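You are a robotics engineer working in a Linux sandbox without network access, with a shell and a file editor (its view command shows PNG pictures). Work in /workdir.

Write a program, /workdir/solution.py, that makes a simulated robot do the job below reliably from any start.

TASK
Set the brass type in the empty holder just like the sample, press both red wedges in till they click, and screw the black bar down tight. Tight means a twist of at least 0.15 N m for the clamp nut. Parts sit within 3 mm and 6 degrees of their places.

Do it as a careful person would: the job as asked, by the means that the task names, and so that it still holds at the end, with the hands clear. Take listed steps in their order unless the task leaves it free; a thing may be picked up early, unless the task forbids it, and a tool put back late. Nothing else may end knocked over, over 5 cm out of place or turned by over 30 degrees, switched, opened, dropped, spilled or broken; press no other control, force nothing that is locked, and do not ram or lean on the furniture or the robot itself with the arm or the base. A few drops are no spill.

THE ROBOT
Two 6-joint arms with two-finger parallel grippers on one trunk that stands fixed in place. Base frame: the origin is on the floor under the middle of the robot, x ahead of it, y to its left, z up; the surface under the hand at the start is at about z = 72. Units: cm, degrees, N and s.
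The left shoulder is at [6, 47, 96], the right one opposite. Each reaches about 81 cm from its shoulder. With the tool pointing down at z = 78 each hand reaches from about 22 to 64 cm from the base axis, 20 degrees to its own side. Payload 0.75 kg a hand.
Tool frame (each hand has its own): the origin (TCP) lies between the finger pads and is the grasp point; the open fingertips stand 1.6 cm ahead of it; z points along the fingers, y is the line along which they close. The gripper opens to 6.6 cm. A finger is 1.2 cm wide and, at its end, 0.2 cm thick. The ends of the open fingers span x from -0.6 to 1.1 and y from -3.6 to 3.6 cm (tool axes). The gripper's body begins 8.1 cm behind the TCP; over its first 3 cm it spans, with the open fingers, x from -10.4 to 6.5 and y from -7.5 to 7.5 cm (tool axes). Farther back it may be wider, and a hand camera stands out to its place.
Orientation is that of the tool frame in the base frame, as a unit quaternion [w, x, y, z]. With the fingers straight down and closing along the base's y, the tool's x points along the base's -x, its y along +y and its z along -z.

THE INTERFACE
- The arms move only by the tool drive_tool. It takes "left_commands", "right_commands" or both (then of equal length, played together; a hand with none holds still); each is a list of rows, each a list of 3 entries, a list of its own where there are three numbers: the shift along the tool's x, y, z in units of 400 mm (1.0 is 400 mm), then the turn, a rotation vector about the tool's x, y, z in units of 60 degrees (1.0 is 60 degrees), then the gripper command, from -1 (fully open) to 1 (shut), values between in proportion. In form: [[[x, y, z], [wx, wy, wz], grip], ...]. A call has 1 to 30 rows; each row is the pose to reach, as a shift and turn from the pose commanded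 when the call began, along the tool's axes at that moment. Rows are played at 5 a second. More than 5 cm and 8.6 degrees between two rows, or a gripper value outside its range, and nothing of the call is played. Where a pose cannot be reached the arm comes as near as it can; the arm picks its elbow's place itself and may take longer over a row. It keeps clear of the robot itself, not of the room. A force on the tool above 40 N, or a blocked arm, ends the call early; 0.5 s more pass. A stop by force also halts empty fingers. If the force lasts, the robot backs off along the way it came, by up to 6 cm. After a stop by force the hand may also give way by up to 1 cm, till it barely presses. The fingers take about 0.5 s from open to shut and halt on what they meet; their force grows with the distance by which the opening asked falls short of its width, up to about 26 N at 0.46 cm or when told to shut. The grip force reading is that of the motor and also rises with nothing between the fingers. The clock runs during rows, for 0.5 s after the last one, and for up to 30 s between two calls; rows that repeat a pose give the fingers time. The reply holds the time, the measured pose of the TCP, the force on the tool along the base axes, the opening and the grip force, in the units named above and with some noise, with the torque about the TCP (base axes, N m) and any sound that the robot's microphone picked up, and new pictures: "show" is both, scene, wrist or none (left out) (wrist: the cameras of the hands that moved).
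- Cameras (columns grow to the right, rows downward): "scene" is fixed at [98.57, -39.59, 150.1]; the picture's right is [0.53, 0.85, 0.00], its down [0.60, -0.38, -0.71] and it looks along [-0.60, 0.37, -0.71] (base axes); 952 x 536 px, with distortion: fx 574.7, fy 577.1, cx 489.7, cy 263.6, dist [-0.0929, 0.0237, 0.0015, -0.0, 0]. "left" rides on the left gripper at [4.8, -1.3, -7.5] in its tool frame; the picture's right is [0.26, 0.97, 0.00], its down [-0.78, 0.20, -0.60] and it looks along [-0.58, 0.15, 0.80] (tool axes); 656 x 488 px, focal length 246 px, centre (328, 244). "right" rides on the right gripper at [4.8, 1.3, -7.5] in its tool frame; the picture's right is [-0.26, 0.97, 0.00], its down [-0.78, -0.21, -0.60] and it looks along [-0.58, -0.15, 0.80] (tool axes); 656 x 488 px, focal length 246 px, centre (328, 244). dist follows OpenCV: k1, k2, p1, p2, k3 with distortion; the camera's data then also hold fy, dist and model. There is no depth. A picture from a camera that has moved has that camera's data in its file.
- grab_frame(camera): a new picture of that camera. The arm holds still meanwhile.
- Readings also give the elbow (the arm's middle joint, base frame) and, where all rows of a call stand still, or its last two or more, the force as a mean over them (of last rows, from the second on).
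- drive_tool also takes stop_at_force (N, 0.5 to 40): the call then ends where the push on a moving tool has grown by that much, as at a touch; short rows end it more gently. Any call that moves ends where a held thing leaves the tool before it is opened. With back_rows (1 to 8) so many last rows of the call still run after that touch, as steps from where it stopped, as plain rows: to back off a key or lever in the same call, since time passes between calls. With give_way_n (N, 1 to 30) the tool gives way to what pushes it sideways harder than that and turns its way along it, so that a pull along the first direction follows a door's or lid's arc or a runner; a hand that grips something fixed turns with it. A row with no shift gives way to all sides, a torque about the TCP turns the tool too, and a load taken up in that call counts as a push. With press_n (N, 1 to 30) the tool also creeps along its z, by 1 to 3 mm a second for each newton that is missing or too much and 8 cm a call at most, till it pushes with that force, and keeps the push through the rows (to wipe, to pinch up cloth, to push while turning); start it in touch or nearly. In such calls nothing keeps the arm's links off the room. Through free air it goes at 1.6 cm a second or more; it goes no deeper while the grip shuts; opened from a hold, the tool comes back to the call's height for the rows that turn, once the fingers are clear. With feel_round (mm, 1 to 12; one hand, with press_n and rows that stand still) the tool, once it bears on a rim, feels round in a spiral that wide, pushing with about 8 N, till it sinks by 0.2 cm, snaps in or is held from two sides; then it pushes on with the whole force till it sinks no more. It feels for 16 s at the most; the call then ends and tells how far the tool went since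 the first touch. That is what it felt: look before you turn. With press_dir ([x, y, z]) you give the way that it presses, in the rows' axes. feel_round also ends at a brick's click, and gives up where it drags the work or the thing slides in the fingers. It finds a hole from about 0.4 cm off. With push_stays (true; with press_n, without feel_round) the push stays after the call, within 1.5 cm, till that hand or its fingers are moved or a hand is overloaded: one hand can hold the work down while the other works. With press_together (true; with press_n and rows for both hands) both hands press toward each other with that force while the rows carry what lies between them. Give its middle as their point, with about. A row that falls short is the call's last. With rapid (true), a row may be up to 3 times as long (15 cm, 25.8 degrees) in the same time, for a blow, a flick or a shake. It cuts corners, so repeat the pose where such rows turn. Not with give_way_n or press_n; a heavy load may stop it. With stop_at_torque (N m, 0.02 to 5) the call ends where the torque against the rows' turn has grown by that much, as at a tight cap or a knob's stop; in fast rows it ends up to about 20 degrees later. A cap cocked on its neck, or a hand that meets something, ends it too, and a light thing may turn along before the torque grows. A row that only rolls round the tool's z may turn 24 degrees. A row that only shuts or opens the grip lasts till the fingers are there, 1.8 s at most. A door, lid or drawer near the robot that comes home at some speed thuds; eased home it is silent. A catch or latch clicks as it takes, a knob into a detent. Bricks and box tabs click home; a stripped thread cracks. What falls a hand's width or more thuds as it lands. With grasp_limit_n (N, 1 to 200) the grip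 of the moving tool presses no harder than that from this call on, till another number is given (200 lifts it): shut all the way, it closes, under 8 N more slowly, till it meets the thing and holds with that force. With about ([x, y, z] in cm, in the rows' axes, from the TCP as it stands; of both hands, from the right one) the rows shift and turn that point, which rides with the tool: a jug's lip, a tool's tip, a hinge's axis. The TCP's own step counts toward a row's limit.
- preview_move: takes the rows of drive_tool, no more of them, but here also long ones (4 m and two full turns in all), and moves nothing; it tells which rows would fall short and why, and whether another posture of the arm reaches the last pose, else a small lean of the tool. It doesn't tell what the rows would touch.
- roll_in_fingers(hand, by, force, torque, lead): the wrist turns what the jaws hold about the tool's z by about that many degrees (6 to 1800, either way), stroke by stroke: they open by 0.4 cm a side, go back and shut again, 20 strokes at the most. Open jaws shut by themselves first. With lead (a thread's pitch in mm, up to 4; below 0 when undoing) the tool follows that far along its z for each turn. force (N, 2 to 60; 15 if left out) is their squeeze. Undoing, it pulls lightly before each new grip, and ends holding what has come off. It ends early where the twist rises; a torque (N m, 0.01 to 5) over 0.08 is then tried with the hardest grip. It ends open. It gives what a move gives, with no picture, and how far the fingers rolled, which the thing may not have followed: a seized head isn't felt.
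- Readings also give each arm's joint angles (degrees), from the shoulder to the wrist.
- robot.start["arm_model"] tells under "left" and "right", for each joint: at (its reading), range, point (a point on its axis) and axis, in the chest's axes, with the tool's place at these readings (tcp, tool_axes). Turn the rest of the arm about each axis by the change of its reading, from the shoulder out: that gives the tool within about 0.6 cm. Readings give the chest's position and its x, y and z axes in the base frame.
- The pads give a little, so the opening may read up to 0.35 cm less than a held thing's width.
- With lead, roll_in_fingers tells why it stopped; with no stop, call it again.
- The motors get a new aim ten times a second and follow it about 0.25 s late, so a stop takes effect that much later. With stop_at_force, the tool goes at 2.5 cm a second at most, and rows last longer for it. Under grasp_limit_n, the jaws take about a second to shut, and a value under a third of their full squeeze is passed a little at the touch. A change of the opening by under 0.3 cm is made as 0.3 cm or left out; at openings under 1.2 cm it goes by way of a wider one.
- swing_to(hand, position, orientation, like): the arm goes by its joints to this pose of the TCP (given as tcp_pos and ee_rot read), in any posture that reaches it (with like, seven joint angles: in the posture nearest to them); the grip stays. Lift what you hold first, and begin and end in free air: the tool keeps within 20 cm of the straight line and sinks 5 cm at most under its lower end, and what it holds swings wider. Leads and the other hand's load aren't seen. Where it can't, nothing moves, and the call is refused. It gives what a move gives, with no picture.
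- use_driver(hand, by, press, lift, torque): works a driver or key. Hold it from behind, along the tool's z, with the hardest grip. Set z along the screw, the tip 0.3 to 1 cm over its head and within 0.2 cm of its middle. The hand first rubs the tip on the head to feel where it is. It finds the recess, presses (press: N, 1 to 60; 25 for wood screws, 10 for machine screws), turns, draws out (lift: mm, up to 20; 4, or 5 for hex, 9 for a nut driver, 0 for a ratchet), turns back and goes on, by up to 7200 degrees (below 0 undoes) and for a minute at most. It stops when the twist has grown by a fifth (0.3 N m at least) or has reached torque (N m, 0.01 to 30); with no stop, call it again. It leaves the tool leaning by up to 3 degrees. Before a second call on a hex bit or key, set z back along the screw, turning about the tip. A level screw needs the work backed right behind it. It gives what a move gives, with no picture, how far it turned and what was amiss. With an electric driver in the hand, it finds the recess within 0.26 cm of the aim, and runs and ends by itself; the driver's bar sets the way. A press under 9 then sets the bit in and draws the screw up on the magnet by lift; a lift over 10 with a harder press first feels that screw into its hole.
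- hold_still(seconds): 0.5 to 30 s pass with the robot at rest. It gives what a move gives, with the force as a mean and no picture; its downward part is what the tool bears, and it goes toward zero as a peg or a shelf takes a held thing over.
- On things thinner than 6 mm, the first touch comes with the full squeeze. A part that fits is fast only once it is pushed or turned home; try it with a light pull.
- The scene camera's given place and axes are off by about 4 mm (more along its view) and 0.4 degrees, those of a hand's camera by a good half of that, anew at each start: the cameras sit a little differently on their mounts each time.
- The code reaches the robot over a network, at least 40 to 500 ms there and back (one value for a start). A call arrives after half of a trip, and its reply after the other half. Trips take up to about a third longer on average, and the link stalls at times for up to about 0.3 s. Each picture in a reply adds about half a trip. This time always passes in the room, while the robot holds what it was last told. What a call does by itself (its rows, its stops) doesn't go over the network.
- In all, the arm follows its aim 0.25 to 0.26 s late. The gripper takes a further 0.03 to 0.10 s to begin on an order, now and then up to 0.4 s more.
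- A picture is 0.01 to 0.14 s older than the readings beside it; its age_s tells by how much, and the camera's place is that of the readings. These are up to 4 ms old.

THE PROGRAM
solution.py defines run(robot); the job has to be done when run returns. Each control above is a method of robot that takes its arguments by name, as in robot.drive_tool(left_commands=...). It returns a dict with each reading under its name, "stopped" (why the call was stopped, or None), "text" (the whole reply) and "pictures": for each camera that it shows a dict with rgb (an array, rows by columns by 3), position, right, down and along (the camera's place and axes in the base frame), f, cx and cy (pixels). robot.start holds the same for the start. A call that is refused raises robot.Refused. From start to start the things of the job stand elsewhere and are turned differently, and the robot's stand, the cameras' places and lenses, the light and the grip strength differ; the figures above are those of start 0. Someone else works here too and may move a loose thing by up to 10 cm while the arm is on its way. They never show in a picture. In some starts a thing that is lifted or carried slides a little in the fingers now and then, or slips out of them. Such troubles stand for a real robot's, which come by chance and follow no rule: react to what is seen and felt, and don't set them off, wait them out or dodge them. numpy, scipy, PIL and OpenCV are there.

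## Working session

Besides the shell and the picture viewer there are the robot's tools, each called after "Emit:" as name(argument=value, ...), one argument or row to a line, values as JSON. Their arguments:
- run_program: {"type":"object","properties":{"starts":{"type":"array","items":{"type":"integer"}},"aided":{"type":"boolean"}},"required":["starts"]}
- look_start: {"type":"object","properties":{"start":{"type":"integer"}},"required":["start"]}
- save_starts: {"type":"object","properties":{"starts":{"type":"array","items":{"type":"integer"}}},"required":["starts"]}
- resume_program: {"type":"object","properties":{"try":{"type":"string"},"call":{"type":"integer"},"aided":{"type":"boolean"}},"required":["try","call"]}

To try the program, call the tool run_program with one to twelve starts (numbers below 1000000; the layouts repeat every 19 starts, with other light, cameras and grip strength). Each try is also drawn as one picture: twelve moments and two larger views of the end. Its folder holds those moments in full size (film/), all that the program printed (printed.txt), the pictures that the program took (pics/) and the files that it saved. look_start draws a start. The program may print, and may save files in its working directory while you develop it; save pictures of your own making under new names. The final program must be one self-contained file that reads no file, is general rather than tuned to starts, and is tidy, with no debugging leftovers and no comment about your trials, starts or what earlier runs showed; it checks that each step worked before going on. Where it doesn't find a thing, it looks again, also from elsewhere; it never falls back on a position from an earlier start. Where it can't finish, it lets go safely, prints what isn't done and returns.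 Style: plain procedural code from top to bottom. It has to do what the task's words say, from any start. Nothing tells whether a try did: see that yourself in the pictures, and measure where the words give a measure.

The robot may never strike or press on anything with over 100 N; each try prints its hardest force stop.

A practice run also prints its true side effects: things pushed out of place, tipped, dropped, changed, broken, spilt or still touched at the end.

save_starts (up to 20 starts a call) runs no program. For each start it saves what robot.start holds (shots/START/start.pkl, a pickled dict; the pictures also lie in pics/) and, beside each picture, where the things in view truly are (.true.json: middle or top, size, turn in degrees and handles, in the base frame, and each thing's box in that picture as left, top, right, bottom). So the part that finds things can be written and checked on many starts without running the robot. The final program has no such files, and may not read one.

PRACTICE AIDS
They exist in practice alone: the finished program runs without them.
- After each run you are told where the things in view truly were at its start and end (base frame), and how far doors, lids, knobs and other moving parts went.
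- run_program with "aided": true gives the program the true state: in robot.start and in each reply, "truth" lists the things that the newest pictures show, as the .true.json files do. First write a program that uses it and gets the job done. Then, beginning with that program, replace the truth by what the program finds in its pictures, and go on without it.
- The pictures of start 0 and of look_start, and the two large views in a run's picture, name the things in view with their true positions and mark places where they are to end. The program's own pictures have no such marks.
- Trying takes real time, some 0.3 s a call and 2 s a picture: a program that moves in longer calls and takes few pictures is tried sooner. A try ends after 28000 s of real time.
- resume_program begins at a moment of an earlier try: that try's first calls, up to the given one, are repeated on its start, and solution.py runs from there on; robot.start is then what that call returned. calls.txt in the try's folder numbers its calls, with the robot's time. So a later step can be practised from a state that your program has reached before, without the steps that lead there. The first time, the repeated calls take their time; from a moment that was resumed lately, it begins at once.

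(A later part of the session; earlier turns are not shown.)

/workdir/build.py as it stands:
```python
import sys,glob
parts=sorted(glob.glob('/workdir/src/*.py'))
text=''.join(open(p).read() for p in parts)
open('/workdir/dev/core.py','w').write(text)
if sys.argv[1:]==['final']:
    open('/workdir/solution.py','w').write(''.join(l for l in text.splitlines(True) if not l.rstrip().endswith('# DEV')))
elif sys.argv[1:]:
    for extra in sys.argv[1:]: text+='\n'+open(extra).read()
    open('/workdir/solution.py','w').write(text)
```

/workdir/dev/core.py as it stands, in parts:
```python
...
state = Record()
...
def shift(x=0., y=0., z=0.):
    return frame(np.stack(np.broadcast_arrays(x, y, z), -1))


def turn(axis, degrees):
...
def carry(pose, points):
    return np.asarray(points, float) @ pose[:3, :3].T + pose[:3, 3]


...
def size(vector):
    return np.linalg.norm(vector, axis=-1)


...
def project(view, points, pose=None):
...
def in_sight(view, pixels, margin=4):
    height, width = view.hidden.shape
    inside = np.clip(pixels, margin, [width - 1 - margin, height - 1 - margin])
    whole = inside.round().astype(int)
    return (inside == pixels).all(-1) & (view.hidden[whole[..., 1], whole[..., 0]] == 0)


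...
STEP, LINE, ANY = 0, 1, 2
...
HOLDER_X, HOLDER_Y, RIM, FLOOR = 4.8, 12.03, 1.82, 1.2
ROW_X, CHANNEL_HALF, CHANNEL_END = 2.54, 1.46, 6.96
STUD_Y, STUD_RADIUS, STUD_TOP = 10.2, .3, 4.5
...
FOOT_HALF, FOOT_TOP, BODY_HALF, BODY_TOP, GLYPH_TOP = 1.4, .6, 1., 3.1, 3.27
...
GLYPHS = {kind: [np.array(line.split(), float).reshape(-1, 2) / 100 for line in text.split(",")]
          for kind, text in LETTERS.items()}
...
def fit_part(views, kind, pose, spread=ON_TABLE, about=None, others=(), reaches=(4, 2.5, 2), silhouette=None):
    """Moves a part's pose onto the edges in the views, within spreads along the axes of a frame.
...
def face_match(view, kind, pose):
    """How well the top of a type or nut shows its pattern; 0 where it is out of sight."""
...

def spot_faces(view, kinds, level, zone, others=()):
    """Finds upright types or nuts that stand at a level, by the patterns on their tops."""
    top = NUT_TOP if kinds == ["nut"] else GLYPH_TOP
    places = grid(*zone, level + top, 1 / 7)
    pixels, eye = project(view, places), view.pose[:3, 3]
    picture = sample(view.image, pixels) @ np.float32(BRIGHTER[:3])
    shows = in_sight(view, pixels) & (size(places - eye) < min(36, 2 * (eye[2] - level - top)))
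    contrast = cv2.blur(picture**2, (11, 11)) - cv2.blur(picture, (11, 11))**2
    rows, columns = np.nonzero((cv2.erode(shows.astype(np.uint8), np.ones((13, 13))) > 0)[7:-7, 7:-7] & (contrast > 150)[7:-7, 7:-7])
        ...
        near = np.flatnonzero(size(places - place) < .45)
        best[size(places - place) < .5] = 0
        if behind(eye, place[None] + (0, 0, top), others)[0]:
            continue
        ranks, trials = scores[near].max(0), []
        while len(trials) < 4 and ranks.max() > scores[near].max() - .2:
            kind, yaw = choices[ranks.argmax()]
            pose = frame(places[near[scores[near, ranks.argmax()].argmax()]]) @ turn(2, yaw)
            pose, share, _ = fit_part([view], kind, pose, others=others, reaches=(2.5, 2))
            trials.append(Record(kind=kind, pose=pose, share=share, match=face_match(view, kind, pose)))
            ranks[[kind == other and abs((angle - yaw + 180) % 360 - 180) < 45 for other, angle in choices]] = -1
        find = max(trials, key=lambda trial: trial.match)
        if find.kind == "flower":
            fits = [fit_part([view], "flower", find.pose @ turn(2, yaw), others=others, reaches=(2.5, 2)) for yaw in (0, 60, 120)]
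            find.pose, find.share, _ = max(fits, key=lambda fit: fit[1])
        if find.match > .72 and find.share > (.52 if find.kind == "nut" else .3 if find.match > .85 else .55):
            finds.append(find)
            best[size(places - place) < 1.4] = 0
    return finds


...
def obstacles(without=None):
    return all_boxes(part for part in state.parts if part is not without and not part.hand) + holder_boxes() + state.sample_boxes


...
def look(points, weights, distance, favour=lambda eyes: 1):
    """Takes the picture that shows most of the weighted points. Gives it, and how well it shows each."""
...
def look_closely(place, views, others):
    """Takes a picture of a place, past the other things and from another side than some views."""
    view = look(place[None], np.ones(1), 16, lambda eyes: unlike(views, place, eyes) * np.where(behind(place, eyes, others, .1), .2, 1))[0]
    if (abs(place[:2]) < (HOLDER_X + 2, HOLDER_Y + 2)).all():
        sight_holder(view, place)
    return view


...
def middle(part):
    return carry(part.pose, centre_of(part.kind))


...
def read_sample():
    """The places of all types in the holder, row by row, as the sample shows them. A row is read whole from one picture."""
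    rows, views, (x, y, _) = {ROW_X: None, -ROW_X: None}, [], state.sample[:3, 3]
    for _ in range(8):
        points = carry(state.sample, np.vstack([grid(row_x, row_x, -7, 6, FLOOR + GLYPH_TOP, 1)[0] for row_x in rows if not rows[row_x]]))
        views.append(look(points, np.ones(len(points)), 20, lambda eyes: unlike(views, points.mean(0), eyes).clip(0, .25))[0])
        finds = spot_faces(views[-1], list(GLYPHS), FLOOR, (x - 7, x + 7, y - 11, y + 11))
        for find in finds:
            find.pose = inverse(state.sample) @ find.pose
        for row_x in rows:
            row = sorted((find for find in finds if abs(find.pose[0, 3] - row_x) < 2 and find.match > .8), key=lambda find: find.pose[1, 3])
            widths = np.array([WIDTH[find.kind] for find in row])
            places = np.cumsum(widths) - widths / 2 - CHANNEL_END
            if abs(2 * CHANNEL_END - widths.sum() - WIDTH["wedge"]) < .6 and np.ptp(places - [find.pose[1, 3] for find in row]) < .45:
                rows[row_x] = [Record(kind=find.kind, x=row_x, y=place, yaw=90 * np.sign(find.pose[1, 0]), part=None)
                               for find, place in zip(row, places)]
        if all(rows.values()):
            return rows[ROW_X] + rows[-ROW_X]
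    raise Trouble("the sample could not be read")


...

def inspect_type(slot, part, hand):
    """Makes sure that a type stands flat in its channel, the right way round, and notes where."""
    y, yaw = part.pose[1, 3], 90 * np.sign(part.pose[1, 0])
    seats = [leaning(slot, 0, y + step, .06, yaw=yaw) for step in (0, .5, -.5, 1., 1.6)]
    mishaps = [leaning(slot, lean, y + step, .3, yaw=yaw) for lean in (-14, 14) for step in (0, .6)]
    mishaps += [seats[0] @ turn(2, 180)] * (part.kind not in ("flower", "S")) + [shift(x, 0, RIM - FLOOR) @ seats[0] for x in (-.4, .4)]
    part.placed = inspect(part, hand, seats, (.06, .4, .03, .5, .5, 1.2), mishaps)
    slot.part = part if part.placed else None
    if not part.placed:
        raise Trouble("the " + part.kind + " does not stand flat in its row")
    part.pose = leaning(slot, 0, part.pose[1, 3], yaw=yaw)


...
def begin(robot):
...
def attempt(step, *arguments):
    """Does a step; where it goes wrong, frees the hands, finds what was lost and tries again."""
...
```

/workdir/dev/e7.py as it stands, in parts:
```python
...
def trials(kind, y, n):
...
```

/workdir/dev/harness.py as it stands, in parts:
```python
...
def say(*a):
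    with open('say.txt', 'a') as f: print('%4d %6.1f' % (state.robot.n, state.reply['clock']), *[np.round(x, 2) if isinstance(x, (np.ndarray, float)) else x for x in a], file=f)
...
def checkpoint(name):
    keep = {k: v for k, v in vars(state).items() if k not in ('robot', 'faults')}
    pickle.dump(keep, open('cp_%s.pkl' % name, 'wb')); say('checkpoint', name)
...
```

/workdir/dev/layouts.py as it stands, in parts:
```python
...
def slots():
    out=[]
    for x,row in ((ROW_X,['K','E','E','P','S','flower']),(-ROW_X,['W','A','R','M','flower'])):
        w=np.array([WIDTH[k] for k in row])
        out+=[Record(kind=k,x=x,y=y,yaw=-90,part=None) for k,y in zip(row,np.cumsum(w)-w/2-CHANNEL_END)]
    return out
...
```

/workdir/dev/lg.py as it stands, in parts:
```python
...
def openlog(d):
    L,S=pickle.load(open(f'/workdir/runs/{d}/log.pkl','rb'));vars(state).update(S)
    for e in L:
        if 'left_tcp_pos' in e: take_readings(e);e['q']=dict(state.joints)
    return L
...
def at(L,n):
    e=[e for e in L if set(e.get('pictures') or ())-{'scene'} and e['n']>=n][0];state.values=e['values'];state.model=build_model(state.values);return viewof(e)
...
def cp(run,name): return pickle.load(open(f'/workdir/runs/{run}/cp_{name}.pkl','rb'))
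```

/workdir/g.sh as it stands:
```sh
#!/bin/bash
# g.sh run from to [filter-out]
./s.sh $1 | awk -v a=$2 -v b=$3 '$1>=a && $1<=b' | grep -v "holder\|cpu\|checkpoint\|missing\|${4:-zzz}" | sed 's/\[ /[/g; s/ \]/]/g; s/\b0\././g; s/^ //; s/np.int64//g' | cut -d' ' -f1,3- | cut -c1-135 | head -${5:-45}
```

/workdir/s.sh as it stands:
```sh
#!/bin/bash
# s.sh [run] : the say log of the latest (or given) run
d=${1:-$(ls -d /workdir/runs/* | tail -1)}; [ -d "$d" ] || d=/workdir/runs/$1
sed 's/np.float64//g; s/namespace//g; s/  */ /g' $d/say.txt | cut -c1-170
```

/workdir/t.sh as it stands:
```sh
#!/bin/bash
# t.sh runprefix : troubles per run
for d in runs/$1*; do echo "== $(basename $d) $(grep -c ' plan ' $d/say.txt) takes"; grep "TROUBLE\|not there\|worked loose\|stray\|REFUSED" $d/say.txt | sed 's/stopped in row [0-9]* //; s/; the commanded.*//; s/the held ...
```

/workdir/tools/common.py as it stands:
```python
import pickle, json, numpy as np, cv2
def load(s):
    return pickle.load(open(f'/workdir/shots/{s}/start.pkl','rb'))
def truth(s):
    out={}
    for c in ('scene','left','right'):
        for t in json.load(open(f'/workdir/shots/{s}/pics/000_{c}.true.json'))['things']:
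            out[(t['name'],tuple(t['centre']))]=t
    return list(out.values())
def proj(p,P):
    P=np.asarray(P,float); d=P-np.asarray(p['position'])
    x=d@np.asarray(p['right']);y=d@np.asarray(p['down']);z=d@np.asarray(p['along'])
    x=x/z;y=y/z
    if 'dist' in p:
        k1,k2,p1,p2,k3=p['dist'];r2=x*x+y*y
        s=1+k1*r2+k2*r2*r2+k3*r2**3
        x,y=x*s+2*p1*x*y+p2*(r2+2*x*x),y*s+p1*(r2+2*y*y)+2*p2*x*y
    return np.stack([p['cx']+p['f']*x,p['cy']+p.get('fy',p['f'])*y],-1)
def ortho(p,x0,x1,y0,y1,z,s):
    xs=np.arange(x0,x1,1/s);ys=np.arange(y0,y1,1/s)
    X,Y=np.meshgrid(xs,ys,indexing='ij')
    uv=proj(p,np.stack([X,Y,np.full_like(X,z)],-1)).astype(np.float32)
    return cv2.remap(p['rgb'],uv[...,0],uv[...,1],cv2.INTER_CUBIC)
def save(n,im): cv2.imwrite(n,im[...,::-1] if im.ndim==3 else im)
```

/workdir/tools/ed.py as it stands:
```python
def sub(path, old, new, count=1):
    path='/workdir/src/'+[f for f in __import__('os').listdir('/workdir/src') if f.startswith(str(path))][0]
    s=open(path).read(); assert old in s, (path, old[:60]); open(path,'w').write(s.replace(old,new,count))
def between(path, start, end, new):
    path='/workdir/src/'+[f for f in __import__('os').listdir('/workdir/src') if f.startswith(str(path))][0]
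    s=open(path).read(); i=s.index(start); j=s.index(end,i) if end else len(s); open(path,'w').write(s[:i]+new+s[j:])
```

```bash
cd /workdir/tools && python - <<'EOF'
from ed import *
sub(50, '''def spot_faces(view, kinds, level, zone, others=()):''', '''def fit_face(view, kind, pose, others=(), reaches=(2.5, 2)):
    pose, share, _ = fit_part([view], kind, pose, others=others, reaches=reaches)
    return Record(kind=kind, pose=pose, share=share, match=face_match(view, kind, pose))


def fit_both_ways(view, kind, pose, others=()):
    """Fits a type as it is taken to stand, and turned half round: the S looks nearly the same both ways."""
    return [fit_face(view, kind, pose @ turn(2, yaw), others, (5, 4, 2.5, 2)) for yaw in (0, 180)]


def spot_faces(view, kinds, level, zone, others=()):''')
sub(50, '''            pose, share, _ = fit_part([view], kind, pose, others=others, reaches=(2.5, 2))
            trials.append(Record(kind=kind, pose=pose, share=share, match=face_match(view, kind, pose)))
''', '''            trials.append(fit_face(view, kind, pose, others))
''')
sub(50, '''        if find.kind == "flower":
''', '''        if find.kind == "S":
            find = max([find] + fit_both_ways(view, "S", find.pose, others), key=lambda trial: trial.match)
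        if find.kind == "flower":
''')
EOF
cd .. && python build.py && cat > tools/t95.py <<'EOF'
import sys,glob; sys.path.insert(0,'/workdir/dev')
from lg import *
for d in sorted(sum([glob.glob('/workdir/runs/%s*'%p) for p in sys.argv[1:]],[])):
    d=d.split('/')[-1]
    try: S=cp(d,'s1')
    except Exception: continue
    L=openlog(d)
    steps={l.split()[3]:int(l.split()[0]) for l in open('/workdir/runs/%s/say.txt'%d) if ' STEP ' in l}
    p=[p for p in S['parts'] if p.kind=='S'][0]
    slot=S['slots'][4]
    places=[('smp',S['sample']@shift(slot.x,slot.y,FLOOR)@turn(2,-90),0,steps['1'],FLOOR),('loose',p.pose,0,steps['6']+4,0)]
    out={k[0]:[] for k in places}
    for e in L:
        if e['n']>steps['6']+4 or not set(e.get('pictures') or ())-{'scene'}: continue
        v=at(L,e['n'])
        for name,pose,a,b,level in places:
            top=carry(pose,(0,0,GLYPH_TOP)); dist=size(v.pose[:3,3]-top)
            if a<=e['n']<=b and in_sight(v,project(v,top)[None],10)[0] and dist<36:
                for f in spot_faces(v,list(GLYPHS),level,(top[0]-4,top[0]+4,top[1]-4,top[1]+4)):
                    if f.kind=='S': out[name].append('%d:%d%s'%(dist,100*f.match,'' if f.pose[:3,0]@pose[:3,0]>0 else 'X'))
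    print(d[-4:],'|'.join(' '.join(v) for v in out.values()),flush=True)
    del L
EOF
python tools/t95.py 069 065
```

```text
1026 19:89 22:87 21:89|21:96 31:92 25:95 20:95 17:98 27:93 24:96 13:95
1027 20:92 20:91 22:93|35:94 21:96 23:96 23:95 20:94 27:92 13:95
1028 21:94 19:94 24:93 22:94|21:93 21:94 14:94 14:93 21:94 21:95 13:90 12:93
1029 20:91 22:91 25:94 28:93 18:93|23:95 23:96 26:97 23:95 17:94 15:95 16:94 13:95
1030 20:93 21:94|30:95 25:95 33:93 22:96 20:95 18:94 15:95 14:93 17:96 17:96 13:94
1031 21:97 19:95 24:96 22:97 24:94|26:93 22:97 23:96 17:92 20:95 18:95 24:93 12:95
1032 20:93 20:84 21:96|30:92 27:91 17:92 12:90
1034 20:91 21:94 25:96|35:91 21:94 31:96 18:94 12:95
1035 21:94 22:91 25:93|33:95 23:97 14:95 18:97 25:95 17:94 14:91 13:98
1036 20:94 22:97 19:94|30:89 22:97 27:95 19:96 18:98 19:97 19:96 12:95
1037 20:94 20:95 25:95|23:98 29:95 24:94 32:86 16:98 13:96
1033 20:93 19:97 21:92 22:94|30:84 21:95 24:95 28:84 14:96 13:96
1038 20:95|22:83X 22:97 19:98 13:95
1039 21:95 22:95 25:95|23:94 25:97 16:95 20:95 16:93 33:90 25:95 12:95
1040 21:96 22:96 25:96|22:96 24:96 21:95 12:96
1041 20:95 19:95 22:94|27:94 22:96 13:96
1042 21:96 22:96 25:96 24:95|30:94 24:95 15:96 12:97
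1043 21:93 20:87 23:95|27:97 13:94
1044 20:95 22:96 25:94|26:95 28:95 24:94 14:92 12:93
1048 21:95 22:91 25:94 19:91 29:89|23:97 31:97 24:94 35:92 17:97 13:95
1052 20:98 20:97 32:93 19:89X|21:96 20:93 14:95 24:97 14:95 12:96
1058 20:89 22:93 25:95|23:96 24:96 16:97 15:95 12:97
2004 21:92 19:95|23:96 14:95 24:97 17:98 16:97 13:97
```

```bash
cd /workdir/tools && python - <<'EOF'
from ed import *
sub(80, '''                rows[row_x] = [Record(kind=find.kind, x=row_x, y=place, yaw=90 * np.sign(find.pose[1, 0]), part=None)
                               for find, place in zip(row, places)]
''', '''                ways = [np.sign(find.pose[1, 0]) for find in row]
                usual = np.sign(sum(way for way, find in zip(ways, row) if find.kind not in ("S", "flower")) + .5)
                rows[row_x] = [Record(kind=find.kind, x=row_x, y=place, yaw=90 * (usual if find.kind == "S" else way), part=None)
                               for find, place, way in zip(row, places, ways)]
''')
sub(80, '''    """The places of all types in the holder, row by row, as the sample shows them. A row is read whole from one picture."""
''', '''    """The places of all types in the holder, row by row, as the sample shows them.

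    A row is read whole from one picture. An S is taken to stand the way of the other letters in its row.
    """
''')
sub(80, '''def inspect_type(slot, part, hand):''', '''def reads_right(part):
    """Tells, from up to three sides, whether a letter in its row is the way round that is thought. If not, that is noted."""
    views, margin = [], 0.
    while len(views) < 3 and -.07 < margin < .04:
        views.append(look_closely(middle(part) + (0, 0, 1), views, obstacles(part)))
        as_thought, turned = fit_both_ways(views[-1], part.kind, part.pose, obstacles(part))
        margin += np.clip(as_thought.match - turned.match, -.05, .05) * (max(as_thought.match, turned.match) > .8)
        say('reads', as_thought.match, turned.match)  # DEV
    if margin < -.02:
        part.pose = part.pose @ turn(2, 180)
    return margin >= -.02


def inspect_type(slot, part, hand):''')
sub(80, '''(.06, .4, .03, .5, .5, 1.2), mishaps)
''', '''(.06, .4, .03, .5, .5, 1.2), mishaps) and (part.kind != "S" or reads_right(part))
''')
sub(80, '''" does not stand flat in its row")''', '''" does not stand in its row as it should")''')
EOF
cd .. && cat > dev/e23.py <<'EOF'
def main(robot):
    begin(robot)
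    attempt(get_bearings); attempt(find_everything)
    s = state.slots[4]; s.y = -CHANNEL_END + 1.
    all_slots, state.slots = state.slots, [s]
    real = globals()['take']; done = []
    def take_flipped(part, plan):
        ok = real(part, plan)
        return ok
    s.yaw = -s.yaw
    real_reads = globals()['reads_right']
    globals()['reads_right'] = lambda part: True
    attempt(fill_rows, 1)
    globals()['reads_right'] = real_reads
    s.yaw = -s.yaw; s.part.pose = s.part.pose @ turn(2, 180)
    try: inspect_type(s, s.part, look(middle(s.part)[None], np.ones(1), 16)[0].hand)
    except Trouble as t: say('EXPECTED', t)
    attempt(fill_rows, 1)
    attempt(set_bar)
    for y in (-STUD_Y, STUD_Y):
        checkpoint('n%d' % (y > 0)); attempt(screw_nut, y)
    attempt(clear_hands)
EOF
python build.py dev/harness.py dev/e23.py
```

```text
(no output)
```

Emit:
run_program(
  starts=[1039,2004,1033,1042],
  aided=true,
)

```text
start 1039: the program ran to its end; ended at 1279 s after 670 calls; force stops 0; side effects: none; picture: runs/071_start1039/film.png
truly, at the start (base frame, cm): letter k type middle [59.2, 35.2, 73.6], turned -138.0 degrees; letter e type middle [53.5, 10.2, 73.6], turned 115.0 degrees; letter e type middle [55.9, 19.2, 73.6], turned 72.0 degrees; letter p type middle [47.1, 6.6, 73.6], turned 31.0 degrees; letter s type middle [53.9, 27.1, 73.6], turned 127.0 degrees; flower type middle [47.3, 13.0, 73.6], turned 105.0 degrees; letter w type middle [49.1, 20.7, 73.6], turned 74.0 degrees; letter a type middle [59.6, 8.6, 73.6], turned 174.0 degrees; letter r type middle [44.6, 25.8, 73.6], turned -83.0 degrees; letter m type middle [63.6, 20.4, 73.6], turned 38.0 degrees; flower type middle [44.3, -8.1, 73.6], turned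 169.0 degrees; clamp bar middle [51.6, -38.4, 73.2], turned -76.0 degrees; red wedge middle [45.1, -0.9, 72.8], turned 162.0 degrees; clamp nut middle [48.1, -17.3, 72.7], turned 101.0 degrees; red wedge middle [51.0, 1.8, 72.8], turned 72.0 degrees; clamp nut middle [51.3, -23.8, 72.7], turned -134.0 degrees
truly, at the end (base frame, cm): letter k type middle [59.2, 35.2, 73.6], turned -138.0 degrees; letter e type middle [53.5, 10.2, 73.6], turned 115.0 degrees; letter e type middle [55.9, 19.2, 73.6], turned 72.0 degrees; letter p type middle [47.1, 6.6, 73.6], turned 31.0 degrees; letter s type middle [60.0, -11.9, 74.9], turned -90.0 degrees; flower type middle [47.3, 13.0, 73.6], turned 105.0 degrees; letter w type middle [49.1, 20.7, 73.6], turned 74.0 degrees; letter a type middle [59.6, 8.6, 73.6], turned 174.0 degrees; letter r type middle [44.6, 25.8, 73.6], turned -83.0 degrees; letter m type middle [63.6, 20.4, 73.6], turned 38.0 degrees; flower type middle [44.3, -8.1, 73.6], turned 169.0 degrees; clamp bar middle [57.6, -6.0, 75.1], turned -90.0 degrees; red wedge middle [45.1, -0.9, 72.8], turned 162.0 degrees; clamp nut middle [57.5, 4.2, 75.5], turned 117.0 degrees; red wedge middle [51.0, 1.8, 72.8], turned 72.0 degrees; clamp nut middle [57.5, -16.2, 75.5], turned -91.0 degrees

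start 2004: the program ran to its end; ended at 1260 s after 631 calls; force stops 0; side effects: none; picture: runs/071_start2004/film.png
truly, at the start (base frame, cm): letter k type middle [53.9, 27.8, 73.6], turned 17.0 degrees; letter e type middle [58.9, 27.9, 73.6], turned 177.0 degrees; letter e type middle [46.2, 6.8, 73.6], turned -73.0 degrees; letter p type middle [50.3, 34.9, 73.6], turned -93.0 degrees; letter s type middle [48.1, 27.8, 73.6], turned -148.0 degrees; flower type middle [61.0, 33.1, 73.6], turned 101.0 degrees; letter w type middle [56.0, 9.8, 73.6], turned -31.0 degrees; letter a type middle [60.6, 22.7, 73.6], turned 87.0 degrees; letter r type middle [50.0, -8.7, 73.6], turned -177.0 degrees; letter m type middle [50.8, 2.6, 73.6], turned -172.0 degrees; flower type middle [64.1, 27.2, 73.6], turned -83.0 degrees; clamp bar middle [50.4, -34.8, 73.2], turned -84.0 degrees; red wedge middle [47.2, 17.6, 72.8], turned 161.0 degrees; clamp nut middle [45.2, 2.2, 72.7], turned -143.0 degrees; red wedge middle [55.3, 21.8, 72.8], turned -32.0 degrees; clamp nut middle [55.6, -19.6, 72.7], turned -153.0 degrees
truly, at the end (base frame, cm): letter k type middle [53.9, 27.8, 73.6], turned 17.0 degrees; letter e type middle [58.9, 27.9, 73.6], turned 177.0 degrees; letter e type middle [46.2, 6.8, 73.6], turned -73.0 degrees; letter p type middle [50.3, 34.9, 73.6], turned -93.0 degrees; letter s type middle [60.0, -11.9, 74.9], turned -90.0 degrees; flower type middle [61.0, 33.1, 73.6], turned 101.0 degrees; letter w type middle [56.0, 9.8, 73.6], turned -31.0 degrees; letter a type middle [60.6, 22.7, 73.6], turned 87.0 degrees; letter r type middle [50.0, -8.7, 73.6], turned -177.0 degrees; letter m type middle [50.8, 2.6, 73.6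], turned -172.0 degrees; flower type middle [64.1, 27.2, 73.6], turned -83.0 degrees; clamp bar middle [57.5, -6.0, 75.1], turned -90.0 degrees; red wedge middle [47.2, 17.6, 72.8], turned 161.0 degrees; clamp nut middle [57.5, 4.2, 75.5], turned -145.0 degrees; red wedge middle [55.3, 21.8, 72.8], turned -32.0 degrees; clamp nut middle [57.5, -16.2, 75.5], turned 172.0 degrees

start 1033: the program ran to its end; ended at 813 s after 385 calls; force stops 0; side effects: none; picture: runs/071_start1033/film.png
truly, at the start (base frame, cm): letter k type middle [35.6, 4.9, 73.6], turned -68.0 degrees; letter e type middle [49.9, 1.1, 73.6], turned 0.0 degrees; letter e type middle [32.9, 32.4, 73.6], turned 131.0 degrees; letter p type middle [49.5, -4.2, 73.6], turned 61.0 degrees; letter s type middle [39.4, 30.4, 73.6], turned 23.0 degrees; flower type middle [36.3, 18.5, 73.6], turned 80.0 degrees; letter w type middle [41.1, 40.9, 73.6], turned 149.0 degrees; letter a type middle [47.5, 25.2, 73.6], turned 75.0 degrees; letter r type middle [36.3, -4.2, 73.6], turned -12.0 degrees; letter m type middle [41.8, 35.4, 73.6], turned -80.0 degrees; flower type middle [39.5, 13.5, 73.6], turned 18.0 degrees; clamp bar middle [32.7, -19.9, 73.2], turned -69.0 degrees; red wedge middle [41.2, 19.4, 72.8], turned 48.0 degrees; clamp nut middle [31.7, 12.3, 72.7], turned -110.0 degrees; red wedge middle [49.1, -12.4, 72.8], turned 159.0 degrees; clamp nut middle [27.9, 6.2, 72.7], turned -162.0 degrees
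truly, at the end (base frame, cm): letter k type middle [35.6, 4.9, 73.6], turned -68.0 degrees; letter e type middle [49.9, 1.1, 73.6], turned 0.0 degrees; letter e type middle [32.9, 32.4, 73.6], turned 131.0 degrees; letter p type middle [49.5, -4.2, 73.6], turned 61.0 degrees; letter s type middle [45.1, -6.9, 74.9], turned -90.0 degrees; flower type middle [36.3, 18.5, 73.6], turned 80.0 degrees; letter w type middle [41.1, 40.9, 73.6], turned 149.0 degrees; letter a type middle [47.5, 25.2, 73.6], turned 75.0 degrees; letter r type middle [36.3, -4.2, 73.6], turned -12.0 degrees; letter m type middle [41.8, 35.4, 73.6], turned -80.0 degrees; flower type middle [39.5, 13.5, 73.6], turned 18.0 degrees; clamp bar middle [42.6, -1.0, 75.1], turned -90.0 degrees; red wedge middle [41.2, 19.4, 72.8], turned 48.0 degrees; clamp nut middle [42.5, -11.2, 75.5], turned -86.0 degrees; red wedge middle [49.1, -12.4, 72.8], turned 159.0 degrees; clamp nut middle [42.5, 9.2, 75.5], turned -125.0 degrees

start 1042: the program ran to its end; ended at 1122 s after 507 calls; force stops 0; side effects: none; picture: runs/071_start1042/film.png
truly, at the start (base frame, cm): letter k type middle [48.2, 39.4, 73.6], turned -73.0 degrees; letter e type middle [61.2, -15.9, 73.6], turned -166.0 degrees; letter e type middle [54.7, 28.4, 73.6], turned -100.0 degrees; letter p type middle [52.1, 33.3, 73.6], turned -15.0 degrees; letter s type middle [57.1, 37.9, 73.6], turned -11.0 degrees; flower type middle [58.9, 20.9, 73.6], turned 153.0 degrees; letter w type middle [50.1, 28.4, 73.6], turned -84.0 degrees; letter a type middle [49.5, 5.7, 73.6], turned -6.0 degrees; letter r type middle [50.9, -4.3, 73.6], turned -164.0 degrees; letter m type middle [45.8, 11.8, 73.6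], turned 54.0 degrees; flower type middle [43.9, 2.7, 73.6], turned 150.0 degrees; clamp bar middle [47.8, -27.5, 73.2], turned -89.0 degrees; red wedge middle [53.0, -18.9, 72.8], turned -17.0 degrees; clamp nut middle [52.6, -28.7, 72.7], turned -107.0 degrees; red wedge middle [44.5, -11.8, 72.8], turned -34.0 degrees; clamp nut middle [49.4, -11.9, 72.7], turned -153.0 degrees
truly, at the end (base frame, cm): letter k type middle [48.2, 39.4, 73.6], turned -73.0 degrees; letter e type middle [61.2, -15.9, 73.6], turned -166.0 degrees; letter e type middle [54.7, 28.4, 73.6], turned -100.0 degrees; letter p type middle [52.1, 33.3, 73.6], turned -15.0 degrees; letter s type middle [60.0, -6.9, 74.9], turned -90.0 degrees; flower type middle [58.9, 20.9, 73.6], turned 153.0 degrees; letter w type middle [50.1, 28.4, 73.6], turned -84.0 degrees; letter a type middle [49.5, 5.7, 73.6], turned -6.0 degrees; letter r type middle [50.9, -4.3, 73.6], turned -164.0 degrees; letter m type middle [45.8, 11.8, 73.6], turned 54.0 degrees; flower type middle [43.9, 2.7, 73.6], turned 150.0 degrees; clamp bar middle [57.6, -1.0, 75.1], turned -90.0 degrees; red wedge middle [53.0, -18.9, 72.8], turned -17.0 degrees; clamp nut middle [57.5, 9.2, 75.5], turned 177.0 degrees; red wedge middle [44.5, -11.8, 72.8], turned -34.0 degrees; clamp nut middle [57.5, -11.2, 75.5], turned -153.0 degrees
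truly, parts that move: bench scale tare button slides from 0 (shut) to 2 (open) mm: -0 at the start, -0 to -0 on the way, -0 at the end
```

```bash
cd /workdir; cat > tools/t96.py <<'EOF'
import glob,sys,re
for d in sorted(glob.glob('/workdir/runs/%s*'%sys.argv[1])):
    print('==',d[-4:]); line=''
    for l in open(d+'/say.txt'):
        w=re.sub(r'[\[\](),]',' ',l).split()
        if len(w)<3: continue
        if w[2]=='reads': line+=' reads %s/%s'%(w[3],w[4])
        if w[2] in('TROUBLE','EXPECTED'): line+=' <'+' '.join(w[2:9])+'>'
        if w[2]=='stroke': print(line); line='%s%s,%s '%(w[3][0],w[4],w[5][:4]); y0=None
        if w[2]=='Y0' and len(w)>3: y0=float(w[3])
        if w[2]=='twist':
            line+=' %d'%round(100*float(w[4]))
            if y0 is not None and len(w)>6: line+='@%d'%((y0-float(w[6])+180)%360-180)
    print(line)
EOF
python tools/t96.py 071
```

```text
== 1033
 reads 0.91/0.95 reads 0.9/0.93 reads 0.75/0.89 <EXPECTED the S does not stand in> reads 0.97/0.91
r22,0.0  0@-52 1@-45 -1@-37 3@-30 0@-22 -4@-14 2@-8 8@-1 9@5 11@11 21@15 29@20 15@20 30@21 22@22
l22,0.0  0@-69 1@-61 4@-54 1@-46 0@-39 1@-31 3@-24 1@-17 -2@-9 5@-2 6@5 6@8 20@15 13@17 10@17 19@17 31@20 19@22 24@22
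== 1039
 reads 0.9/0.94 reads 0.86/0.95 <EXPECTED the S does not stand in> reads 0.9/0.78
r19,15.0  0@-60 0@-52 2@-45 1@-37 -2@-30 1@-23 0@-14 1@-7 8@0 4@5 5@5 6@6 3@6 9@6 14@11 19@14 5@14 7@14 15@14 1@14 15@14 21@15 5@15 10@15 -1@15 9@15 18@15 12@16 3@16 11@16 <TROUBLE stopped in row 4 right hand>
l9,30.0  <TROUBLE the nut is upside down and>
l9,30.0  3@-44 -6@-37 0@-30 4@-23 0@-15 -7@-7 9@1 7@4 -5@5 7@8 20@12 26@17 8@17 18@17 12@17 3@17 -4@17 18@17 7@17 15@18
== 1042
 reads 0.9/0.99 reads 0.92/0.95 <EXPECTED the S does not stand in> reads 0.96/0.88
r14,22.5  0@-51 0@-43 -2@-35 8@-28 1@-20 -1@-13 0@-5 7@2 1@2 5@5 11@10 20@15 2@15 21@15 15@15 8@16 -2@16 20@16 3@16 18@16
l15,30.0  0@-49 0@-42 1@-34 -2@-27 -3@-19 7@-11 0@-5 -2@0 11@6 8@11 19@16 14@16 20@16 15@16 7@17 4@17 21@17
== 2004
 reads 0.8/0.9 reads 0.84/0.9 <EXPECTED the S does not stand in> reads 0.94/0.84
r19,15.0  0@-51 -2@-44 0@-36 -1@-29 3@-22 -4@-14 4@-7 9@1 13@8 15@13 15@15 8@15 13@18 12@18 7@18 9@18 19@18
l9,30.0  0@-49 -4@-41 0@-34 -1@-26 0@-19 0@-12 6@-4 4@3 -2@11 -3@15 -1@15 5@19 5@26 -10@27 10@27 12@31 20@34 12@35 17@35 5@35 2@35 2@35 16@36
```

```bash
cd /workdir; ./t.sh 069 900 | sed 's/stopped in row [0-9]* //g; s/(right hand)://g; s/(left hand)://g'; grep STEP runs/069_start1039/say.txt | awk '{printf "%s:%s ",$4,$1}'
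```

```text
== 069_start1033 22 takes
333  the wedge does not stand in its gap;

== 069_start1038 19 takes

== 069_start1039 36 takes
48   SLIP;58  stray K;174   SLIP;186  stray P;409   SLIP;479   SLIP;596   SLIP;1217   SLIP;1391   the force on the tool passed its limit at 40 N (the readings are from after the stop);

== 069_start1040 23 takes
86  the fingers missed the E;

== 069_start1041 19 takes
133  not there 0.09;491   SLIP;

== 069_start1042 21 takes
833   SLIP;853   SLIP;

== 069_start1043 21 takes

== 069_start1044 25 takes

== 069_start1048 28 takes
69   SLIP;268   SLIP;312   SLIP;322  stray R;

== 069_start1052 24 takes
46  not there 0.07;121   SLIP;132  stray S;142   SLIP;153  stray S;425   SLIP;

== 069_start1058 30 takes
189  the S does not stand flat in its row;199  stray S;206  stray S;662   SLIP;678   SLIP;832   SLIP;

== 069_start2004 24 takes
622   SLIP;707   SLIP;717   SLIP;754   SLIP;771   SLIP;787   SLIP;812   SLIP;824   SLIP;840   SLIP;856   SLIP;

-1:2 0:4 1:25 2:25 3:89 4:121 5:153 6:236 7:286 8:314 9:343 10:374 11:401 12:451 13:468 14:574 15:643 16:695 17:815 
```

```bash
cd /workdir && ./g.sh 069_start1033 243 417 "settled" 70; echo; ./g.sh 069_start1058 170 240 settled 30
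```

```text
243 inspected flower .9 [.04 .04 -.] .74 [.1 . .6 1.3 .3 .1]
243 STEP 13 pressing a wedge in
260 plan wedge left 3.35 [-2.11 19.5 .8 -36.22 84.63 36.16] tilt 45.02 w 2.1 False
269 in hand wedge .38 2.0 [-.04 .02 .09 .02 .1 -.12]
269 way 0 [2.54 6.12 1.4 . . -90.] 1.27
271 packed [-.28 -.1 .86 .21 .01 -.07]
273 in hand wedge .6 2.0 [.06 -. .02 -.02 -. .07]
279 pushed [.17 -.08 .32]
280 lowered [.17 -.1 .31] [-. -.01 1.]
285 pushed [-.01 -.1 .29]
286 lowered [-.02 -.11 .29] [-. -.01 1.]
291 pushed [.03 -.09 .29]
292 lowered [.01 -.1 .27] [-. -.01 1.]
294 pushed [.05 -.07 .3]
295 lowered [.05 -.09 .27] [-. -.01 1.]
297 pushed [.11 -.05 .32]
298 lowered [.1 -.07 .3] [-. -.01 1.]
304 let go [.03 -.07 .31]
307 centred .58 [.09 -.02 -.01 5.59 .2 -.14]
309 rows in doubt
309 finger left .95 tilt 22.5 [-41.23 49.34 71.57 -20.38 48.01 -23.58]
316 press 3 [-.23 .17 -.15] [. .] 49.35 
317 press 7 [-.11 .12 -.17] [1.13 -.86] 49.38 
318 press 11 [-.1 .14 -.16] [1.66 -1.48] 49.29 
319 press 15 [-.11 .14 -.17] [2.17 -2.17] 49.28 
320 press 18 [-.1 .15 -.17] [2.71 -2.89] 49.28 
321 press 21 [-.09 .17 -.19] [3.22 -3.66] 49.29 
322 press 24 [-.1 .17 -.18] [3.66 -4.49] 49.25 
323 press 26 [-.09 .18 -.18] [4.15 -5.] 49.25 
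324 press 28 [-.09 .17 -.18] [4.61 -5.] 49.29 
328 inspected wedge .32 [.05 -.02 -.05] .56 [.1 -.1 2.2 -178.2 1.7 2.9]
331 inspected wedge .33 [-.02 -.05 -.05] .59 [.1 -.1 2.2 -177.8 1.1 4.7]
333 inspected wedge .23 [.08 -.04 -.11] .49 [. . -.1 6.7 .2 .7]
333 TROUBLE the wedge does not stand in its gap 
335 plan wedge left 5.26 [2.57 6.12 1.07 5.16 5.41 -89.2] tilt .77 w 2.1 [-9. 3. . . . 15.]
342 in hand wedge .49 2.0 [.01 -.04 -.05 .04 .23 -.02]
364 plan wedge right 7.15 [5.53 -10.97 .8 115.96 -21.26 116.01] tilt .04 w 2.1 [-9. -6.2 .8 -69.28 -69.28 -69.28]
374 in hand wedge .74 2.0 [-.1 -. .14 .09 -.01 -.16]
377 plan wedge left 3.77 [-9.02 -6.18 .8 -69.28 -69.28 -69.28] tilt 52.5 w 2.1 False
385 in hand wedge .5 2.0 [-.09 .03 .09 -.05 -.06 -.]
385 way 6 [2.54 6.12 1.4 . . 90.] .79
387 packed [-.35 -.18 .86 .27 .09 -.14]
389 in hand wedge .81 2.0 [.03 -. -.02 -.01 .06 .02]
392 pushed [-.01 .05 -.1]
393 lowered [-. .01 -.1] [-. -. 1.]
399 let go [-.18 .1 -.17]
402 centred .56 [.06 -.26 .03 -6.05 -1.92 .31]
404 rows in doubt
404 finger left .34 tilt 15.0 [-43.3 51.41 65.45 -10.52 55.22 -32.77]
410 press 3 [.03 .14 -.03] [. .] 51.24 
411 press 7 [-.05 .17 -.1] [-.17 -.71] 51.28 
412 press 11 [-.07 .2 -.13] [.1 -1.53] 51.2 
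413 press 15 [-.06 .27 -.17] [.47 -2.51] 51.19 
414 press 18 [-.06 .2 -.15] [.78 -3.87] 51.16 
415 press 21 [.01 .2 -.23] [1.08 -4.85] 51.27 snap
417 STEP 14 pressing a wedge in
417 plan wedge left 12.74 [-8.97 2.75 2.4 -23.07 178.47 .01] tilt 37.5 w 1.6 [-9. 4.2 1.05 90. . .]

177 in hand S .47 2.72 [.04 -. . -1.98 .34 -3.74]
177 way 11 (yaw=(-90.0), lean=-16, start=(3.0440370394249094), rest=(-9), short=(1.4040370394249098)) 6.48
179 down [. -.11 .27 -.02 .03 .1] 2.72 61.22
184 inspected S .17 [.06 .2 .01] .84 [.3 .1 .2 .2 -15.3 2.9]
186 inspected S .19 [.04 .2 .02] .22 [.5 .2 -.1 -1.4 -11. 1.8]
189 inspected S .14 [-.02 -.45 -.01] .2 [.1 .8 .4 5.9 -6.3 2.3]
189 TROUBLE the S does not stand flat in its row 
199 stray S [-6.5 7.75 2.] .09 [-3.74 5.85 3.03 78.42 72.89 70.35] -.27
206 stray S [2.5 3. 2.] .62 [2.65 2.92 1.53 12.53 -11.67 -86.04] -.04
208 rows in doubt
208 plan S right 19.13 [2.65 2.92 1.53 12.53 -11.67 -86.04] tilt 45.55 w 2.0 [-9. -6. . -. -. -135.]
218 in hand S .88 1.94 [. -. -.03 .65 .23 .37]
221 plan S right 10.55 [-8.92 -5.9 . -. -. -135.] tilt 30.0 w 2.83 False
228 in hand S .76 2.74 [-.05 -.01 -.01 -.23 .04 -.28]
228 way 11 (yaw=(-90.0), lean=-16, start=(3.0440370394249094), rest=(-9), short=(1.4040370394249098)) 6.37
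230 down [.03 -.09 -.02 -.1 .18 .1] 2.74 62.08
235 inspected S .84 [.03 .07 -.02] .91 [.1 .1 -.1 -.1 -.5 -.4]
235 shove options 403
235 finger right 7.53 tilt 45.0 [43.34 62.61 55.71 -28.28 20.28 26.63]
```

```bash
cd /workdir && python build.py final && wc solution.py && awk 'length>130' solution.py | wc -l && awk '{print length}' solution.py | sort -n | tail -3 && cat > tools/unused.py <<'EOF'
import ast,re,collections
src=open('/workdir/solution.py').read(); t=ast.parse(src)
names=collections.Counter(re.findall(r'[A-Za-z_]\w*',src))
for n in t.body:
    ids=[n.name] if isinstance(n,(ast.FunctionDef,ast.ClassDef)) else [x.id for tg in getattr(n,'targets',[]) for x in ast.walk(tg) if isinstance(x,ast.Name)] if isinstance(n,ast.Assign) else [a.asname or a.name for a in n.names] if isinstance(n,(ast.Import,ast.ImportFrom)) else []
    for i in ids:
        if names[i]<2: print('unused global',i)
import builtins
G={i for n in t.body for i in ([n.name] if isinstance(n,(ast.FunctionDef,ast.ClassDef)) else [x.id for tg in n.targets for x in ast.walk(tg) if isinstance(x,ast.Name)] if isinstance(n,ast.Assign) else [a.asname or a.name for a in n.names] if isinstance(n,(ast.Import,ast.ImportFrom)) else [])}
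for f in t.body:
    if isinstance(f,ast.FunctionDef):
        st={x.id for x in ast.walk(f) if isinstance(x,ast.Name) and isinstance(x.ctx,ast.Store)}|{a.arg for a in ast.walk(f) if isinstance(a,ast.arg)}|{x.name for x in ast.walk(f) if isinstance(x,(ast.FunctionDef,ast.ExceptHandler)) and x is not f and x.name}
        ld={x.id for x in ast.walk(f) if isinstance(x,ast.Name) and isinstance(x.ctx,ast.Load)}
        if st-ld-{'_'}: print(f.name,'unused',st-ld-{'_'})
        u=ld-st-G-set(dir(builtins))
        if u: print(f.name,'UNDEFINED',u)
        if st&G: print(f.name,'shadows',st&G)
EOF
python tools/unused.py; cat src/10* src/30*
```

```text
  2303  15512 118270 solution.py
18
148
149
151
unused global run
spot_holder shadows {'middle'}
look unused {'eyes'}
taking_costs shadows {'play'}
plan_grasp shadows {'take', 'play'}
let_go shadows {'play'}
inspect shadows {'play'}
make_room unused {'widths', 'hand', 'boxes'}
"""Sets the brass type like the sample, wedges both rows and screws the bar down.

Lengths are in cm and angles in degrees. Poses are 4 x 4 matrices in the holder's frame: its origin
lies on the table under the holder's middle, y runs along the channels toward the wedges, z is up.
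"""
import functools
import itertools
from collections import Counter
from types import SimpleNamespace as Record

import cv2
import numpy as np
from scipy.spatial.transform import Rotation

state = Record()


class Trouble(Exception):
    """A step did not work out."""


class Lost(Trouble):
    """A part is nowhere to be seen, so that trying again is of no use."""


# ---------------------------------------------------------------- poses

def frame(place=(0, 0, 0), axes=np.eye(3)):
    place, axes = np.asarray(place, float), np.asarray(axes, float)
    pose = np.zeros(np.broadcast_shapes(place.shape[:-1], axes.shape[:-2]) + (4, 4))
    pose[..., :3, :3], pose[..., :3, 3], pose[..., 3, 3] = axes, place, 1
    return pose


def shift(x=0., y=0., z=0.):
    return frame(np.stack(np.broadcast_arrays(x, y, z), -1))


def turn(axis, degrees):
    angle = np.radians(degrees)
    pose = np.zeros(np.shape(angle) + (4, 4))
    i, j = (axis + 1) % 3, (axis + 2) % 3
    pose[..., axis, axis] = pose[..., 3, 3] = 1
    pose[..., i, i] = pose[..., j, j] = np.cos(angle)
    pose[..., j, i] = np.sin(angle)
    pose[..., i, j] = -np.sin(angle)
    return pose


def inverse(pose):
    axes = np.swapaxes(pose[..., :3, :3], -1, -2)
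    return frame(-(axes @ pose[..., :3, 3:])[..., 0], axes)


def carry(pose, points):
    return np.asarray(points, float) @ pose[:3, :3].T + pose[:3, 3]


def nudged(pose, step):
    """The pose shifted by step[:3] and turned about its own origin by step[3:], in fixed axes."""
    step = np.array(step, float)
    axes = Rotation.from_rotvec(step[..., 3:], degrees=True).as_matrix() @ pose[..., :3, :3]
    return frame(pose[..., :3, 3] + step[..., :3], axes)


def gap(start, end):
    """The step that nudges start into end."""
    axes = end[..., :3, :3] @ np.swapaxes(start[..., :3, :3], -1, -2)
    return np.concatenate([end[..., :3, 3] - start[..., :3, 3],
                           Rotation.from_matrix(axes).as_rotvec(degrees=True)], -1)


def size(vector):
    return np.linalg.norm(vector, axis=-1)


def unit(vector):
    return vector / (size(vector)[..., None] + 1e-9)


def slopes(function, count):
    """A function's value at zero and its derivatives there, along a new last axis."""
    value = function(np.zeros(count))
    return value, np.stack([(function(1e-4 * way) - value) / 1e-4 for way in np.eye(count)], -1)


# ---------------------------------------------------------------- cameras and edges

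MOUNT = {"left": frame((4.765, -1.275, -7.44), Rotation.from_matrix(
             np.transpose([[.2553, .9669, 0], [-.7757, .2047, -.597], [-.577, .1525, .8024]])).as_matrix()),
         "right": frame((4.765, 1.275, -7.44), Rotation.from_matrix(
             np.transpose([[-.2553, .9669, 0], [-.7757, -.2047, -.597], [-.577, -.1525, .8024]])).as_matrix())}
# A finger's cross-sections: height along the tool, its span in x, and its span outward from the opening.
FINGER = np.array([[1.75, -.35, .8, -.1, .2], [-2.7, -.8, 1.65, .3, 1.75], [-3.9, -1, 2.4, .4, 2.4],
                   [-4.7, -1.1, 2.65, .5, 2.7], [-5.7, -1.2, 2.55, .5, 2.7], [-7, -1.2, 2.1, .5, 2.7]])


def finger_corners(opening, side):
    return np.array([[(x, side * (y + opening / 2), z) for x, y in ((x0, y0), (x1, y0), (x1, y1), (x0, y1))]
                     for z, x0, x1, y0, y1 in FINGER])


def make_view(picture, hand=None):
    view = Record(hand=hand, image=picture["rgb"].astype(np.float32), dist=picture.get("dist"),
                  focal=np.array([picture["f"], picture.get("fy", picture["f"])]),
                  centre=np.array([picture["cx"], picture["cy"]]) - .5)
    view.hidden = np.zeros(view.image.shape[:2], np.uint8)
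    if hand is None:
        axes = np.transpose([picture["right"], picture["down"], picture["along"]])
        view.pose = frame(picture["position"], Rotation.from_matrix(axes).as_matrix())
        return view
    view.joints, view.opening = state.joints[hand], state.opening[hand]
    view.pose = state.model.arms[hand].mount
    for side in (-1, 1):
        rings = project(view, finger_corners(view.opening, side)).clip(-3000, 3000).astype(np.int32)
        for pair in zip(rings, rings[1:]):
            cv2.fillConvexPoly(view.hidden, cv2.convexHull(np.vstack(pair)), 1)
    view.hidden = cv2.dilate(view.hidden, np.ones((9, 9), np.uint8))
    view.pose = tool_pose(hand, view.joints) @ view.pose
    return view


def snap(hand):
    play(hand, [state.aim[hand]], show="wrist")
    return make_view(state.reply["pictures"][hand], hand)


def project(view, points, pose=None):
    pose = view.pose if pose is None else pose
    seen = (points - pose[:3, 3]) @ pose[:3, :3]
    flat = seen[..., :2] / np.maximum(seen[..., 2:], .05)
    if view.dist is not None:
        k1, k2, p1, p2, _ = view.dist
        x, y = flat[..., :1], flat[..., 1:]
        r2 = np.minimum(x * x + y * y, 3)
        flat = flat * (1 + k1 * r2 + k2 * r2 * r2) + np.concatenate(
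            [2 * p1 * x * y + p2 * (r2 + 2 * x * x), p1 * (r2 + 2 * y * y) + 2 * p2 * x * y], -1)
    return flat * view.focal + view.centre


def sample(image, pixels):
    pixels = np.asarray(pixels, np.float32)
    if not pixels.size:
        return np.zeros(pixels.shape[:-1] + image.shape[2:])
    return cv2.remap(image, pixels[..., 0], pixels[..., 1], cv2.INTER_LINEAR)


def in_sight(view, pixels, margin=4):
    height, width = view.hidden.shape
    inside = np.clip(pixels, margin, [width - 1 - margin, height - 1 - margin])
    whole = inside.round().astype(int)
    return (inside == pixels).all(-1) & (view.hidden[whole[..., 1], whole[..., 0]] == 0)


def on_plane(pose, rays, height=0.):
    rays = rays @ pose[:3, :3].T
    return pose[:3, 3] + rays * (height - pose[2, 3]) / rays[..., 2:]


def box(pose, low, high):
    """A solid box: the pose of its middle and its half sizes."""
    return pose @ frame(np.add(low, high) / 2), np.subtract(high, low) / 2


def behind(eye, points, boxes, margin=-.01):
    """Which points are hidden from the eye by any of the boxes."""
    hidden = np.zeros(len(points), bool)
    for pose, half in boxes:
        start = (eye - pose[:3, 3]) @ pose[:3, :3]
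        ray = (points - eye) @ pose[:3, :3] + 1e-9
        a, b = (-half - margin - start) / ray, (half + margin - start) / ray
        enter, leave = np.minimum(a, b).max(1), np.maximum(a, b).min(1)
        hidden |= (enter < leave) & (enter < 1) & (leave > 0)
    return hidden


def edge_points(corners, colour, spacing=.25, closed=True):
    """Rows of point, direction and the colour that grows toward the left, along a line of corners."""
    corners = np.array(corners, float)
    rows = []
    for a, b in list(zip(corners, np.roll(corners, -1, 0)))[:None if closed else -1]:
        count = max(1, int(size(b - a) / spacing))
        for share in (np.arange(count) + .5) / count:
            rows.append([*(a + share * (b - a)), *((b - a) / size(b - a)), *colour])
    return np.array(rows)


def rectangle(x0, x1, y0, y1, z):
    return [(x0, y0, z), (x1, y0, z), (x1, y1, z), (x0, y1, z)]


def circle(x, y, z, radius, count=24):
    return turn(2, np.arange(count) * 360 / count)[:, :3, 0] * radius + (x, y, z)


def grid(x0, x1, y0, y1, z, spacing):
    return np.stack(np.meshgrid(np.arange(x0, x1 + spacing / 2, spacing), np.arange(y0, y1 + spacing / 2, spacing), z,
                                indexing="ij"), -1)[:, :, 0]


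# How an edge shows: as a step in a given colour, as a dark line, or as a step of any sign.
STEP, LINE, ANY = 0, 1, 2
CONTRAST = (.55, .45, .45, ANY)


def find_edges(view, pose, edges, reach):
    """Searches across each edge. Gives its pixel, the normal there and the strength found."""
    points = carry(pose, edges[:, :3])
    pixels = project(view, points)
    along = project(view, points + .01 * edges[:, 3:6] @ pose[:3, :3].T) - pixels
    along /= size(along)[:, None] + 1e-9
    normal = along[:, ::-1] * [1, -1]
    offsets = np.arange(-reach - 1.5, reach + 1.6, .5)
    line = pixels[:, None] + offsets[None, :, None] * normal[:, None]
    colours = sum(sample(view.image, line + side * along[:, None]) for side in (-1.5, -.5, .5, 1.5)) / 4
    profile = (colours * edges[:, None, 6:9]).sum(-1)
    kind = edges[:, 9:]
    strength = np.select([kind == STEP, kind == LINE],
                         [profile[:, 4:] - profile[:, :-4], profile[:, 4:] + profile[:, :-4] - 2 * profile[:, 2:-2]],
                         size((colours[:, 4:] - colours[:, :-4]) * edges[:, None, 6:9]))
    offsets = offsets[2:-2]
    inner = strength[:, 1:-1]
    peaks = (inner >= strength[:, :-2]) & (inner >= strength[:, 2:])
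    best = (peaks * np.sqrt(inner.clip(0)) * np.exp(-.5 * (offsets[1:-1] / reach)**2)).argmax(1) + 1
    a, b, c = (strength[np.arange(len(best)), best + i] for i in (-1, 0, 1))
    found = pixels + (offsets[best] + .25 * np.clip((a - c) / (a - 2 * b + c - 1e-6), -2, 2))[:, None] * normal
    return found, normal, np.where((b >= a) & (b >= c) & in_sight(view, found), b, 0)


def prism_edges(outline, low, high, eye, colour, spacing=.12):
    """The edges of an upright prism that face the eye: its outline against the room, and its creases."""
    outline = np.array(outline, float)[:, :2]
    ahead = np.roll(outline, -1, 0) - outline
    sides = (eye[0] - outline[:, 0]) * ahead[:, 1] - (eye[1] - outline[:, 1]) * ahead[:, 0] > 0
    edges = []
    for i, (a, b) in enumerate(zip(outline, outline + ahead)):
        for start, end, left, right in (((*a, high), (*b, high), eye[2] > high, sides[i]),
                                        ((*a, low), (*b, low), sides[i], eye[2] < low),
                                        ((*a, low), (*a, high), sides[i - 1], sides[i])):
            if left != right:
                edges.append(edge_points([start, end] if left else [end, start], colour, spacing, False))
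            elif left and (start[2] == end[2] or ahead[i] @ ahead[i - 1] < .8 * size(ahead[i]) * size(ahead[i - 1])):
                edges.append(edge_points([start, end], CONTRAST, spacing, False))
    return np.vstack(edges)


def carry_edges(pose, edges):
    return np.hstack([carry(pose, edges[:, :3]), edges[:, 3:6] @ pose[:3, :3].T, edges[:, 6:]])
```

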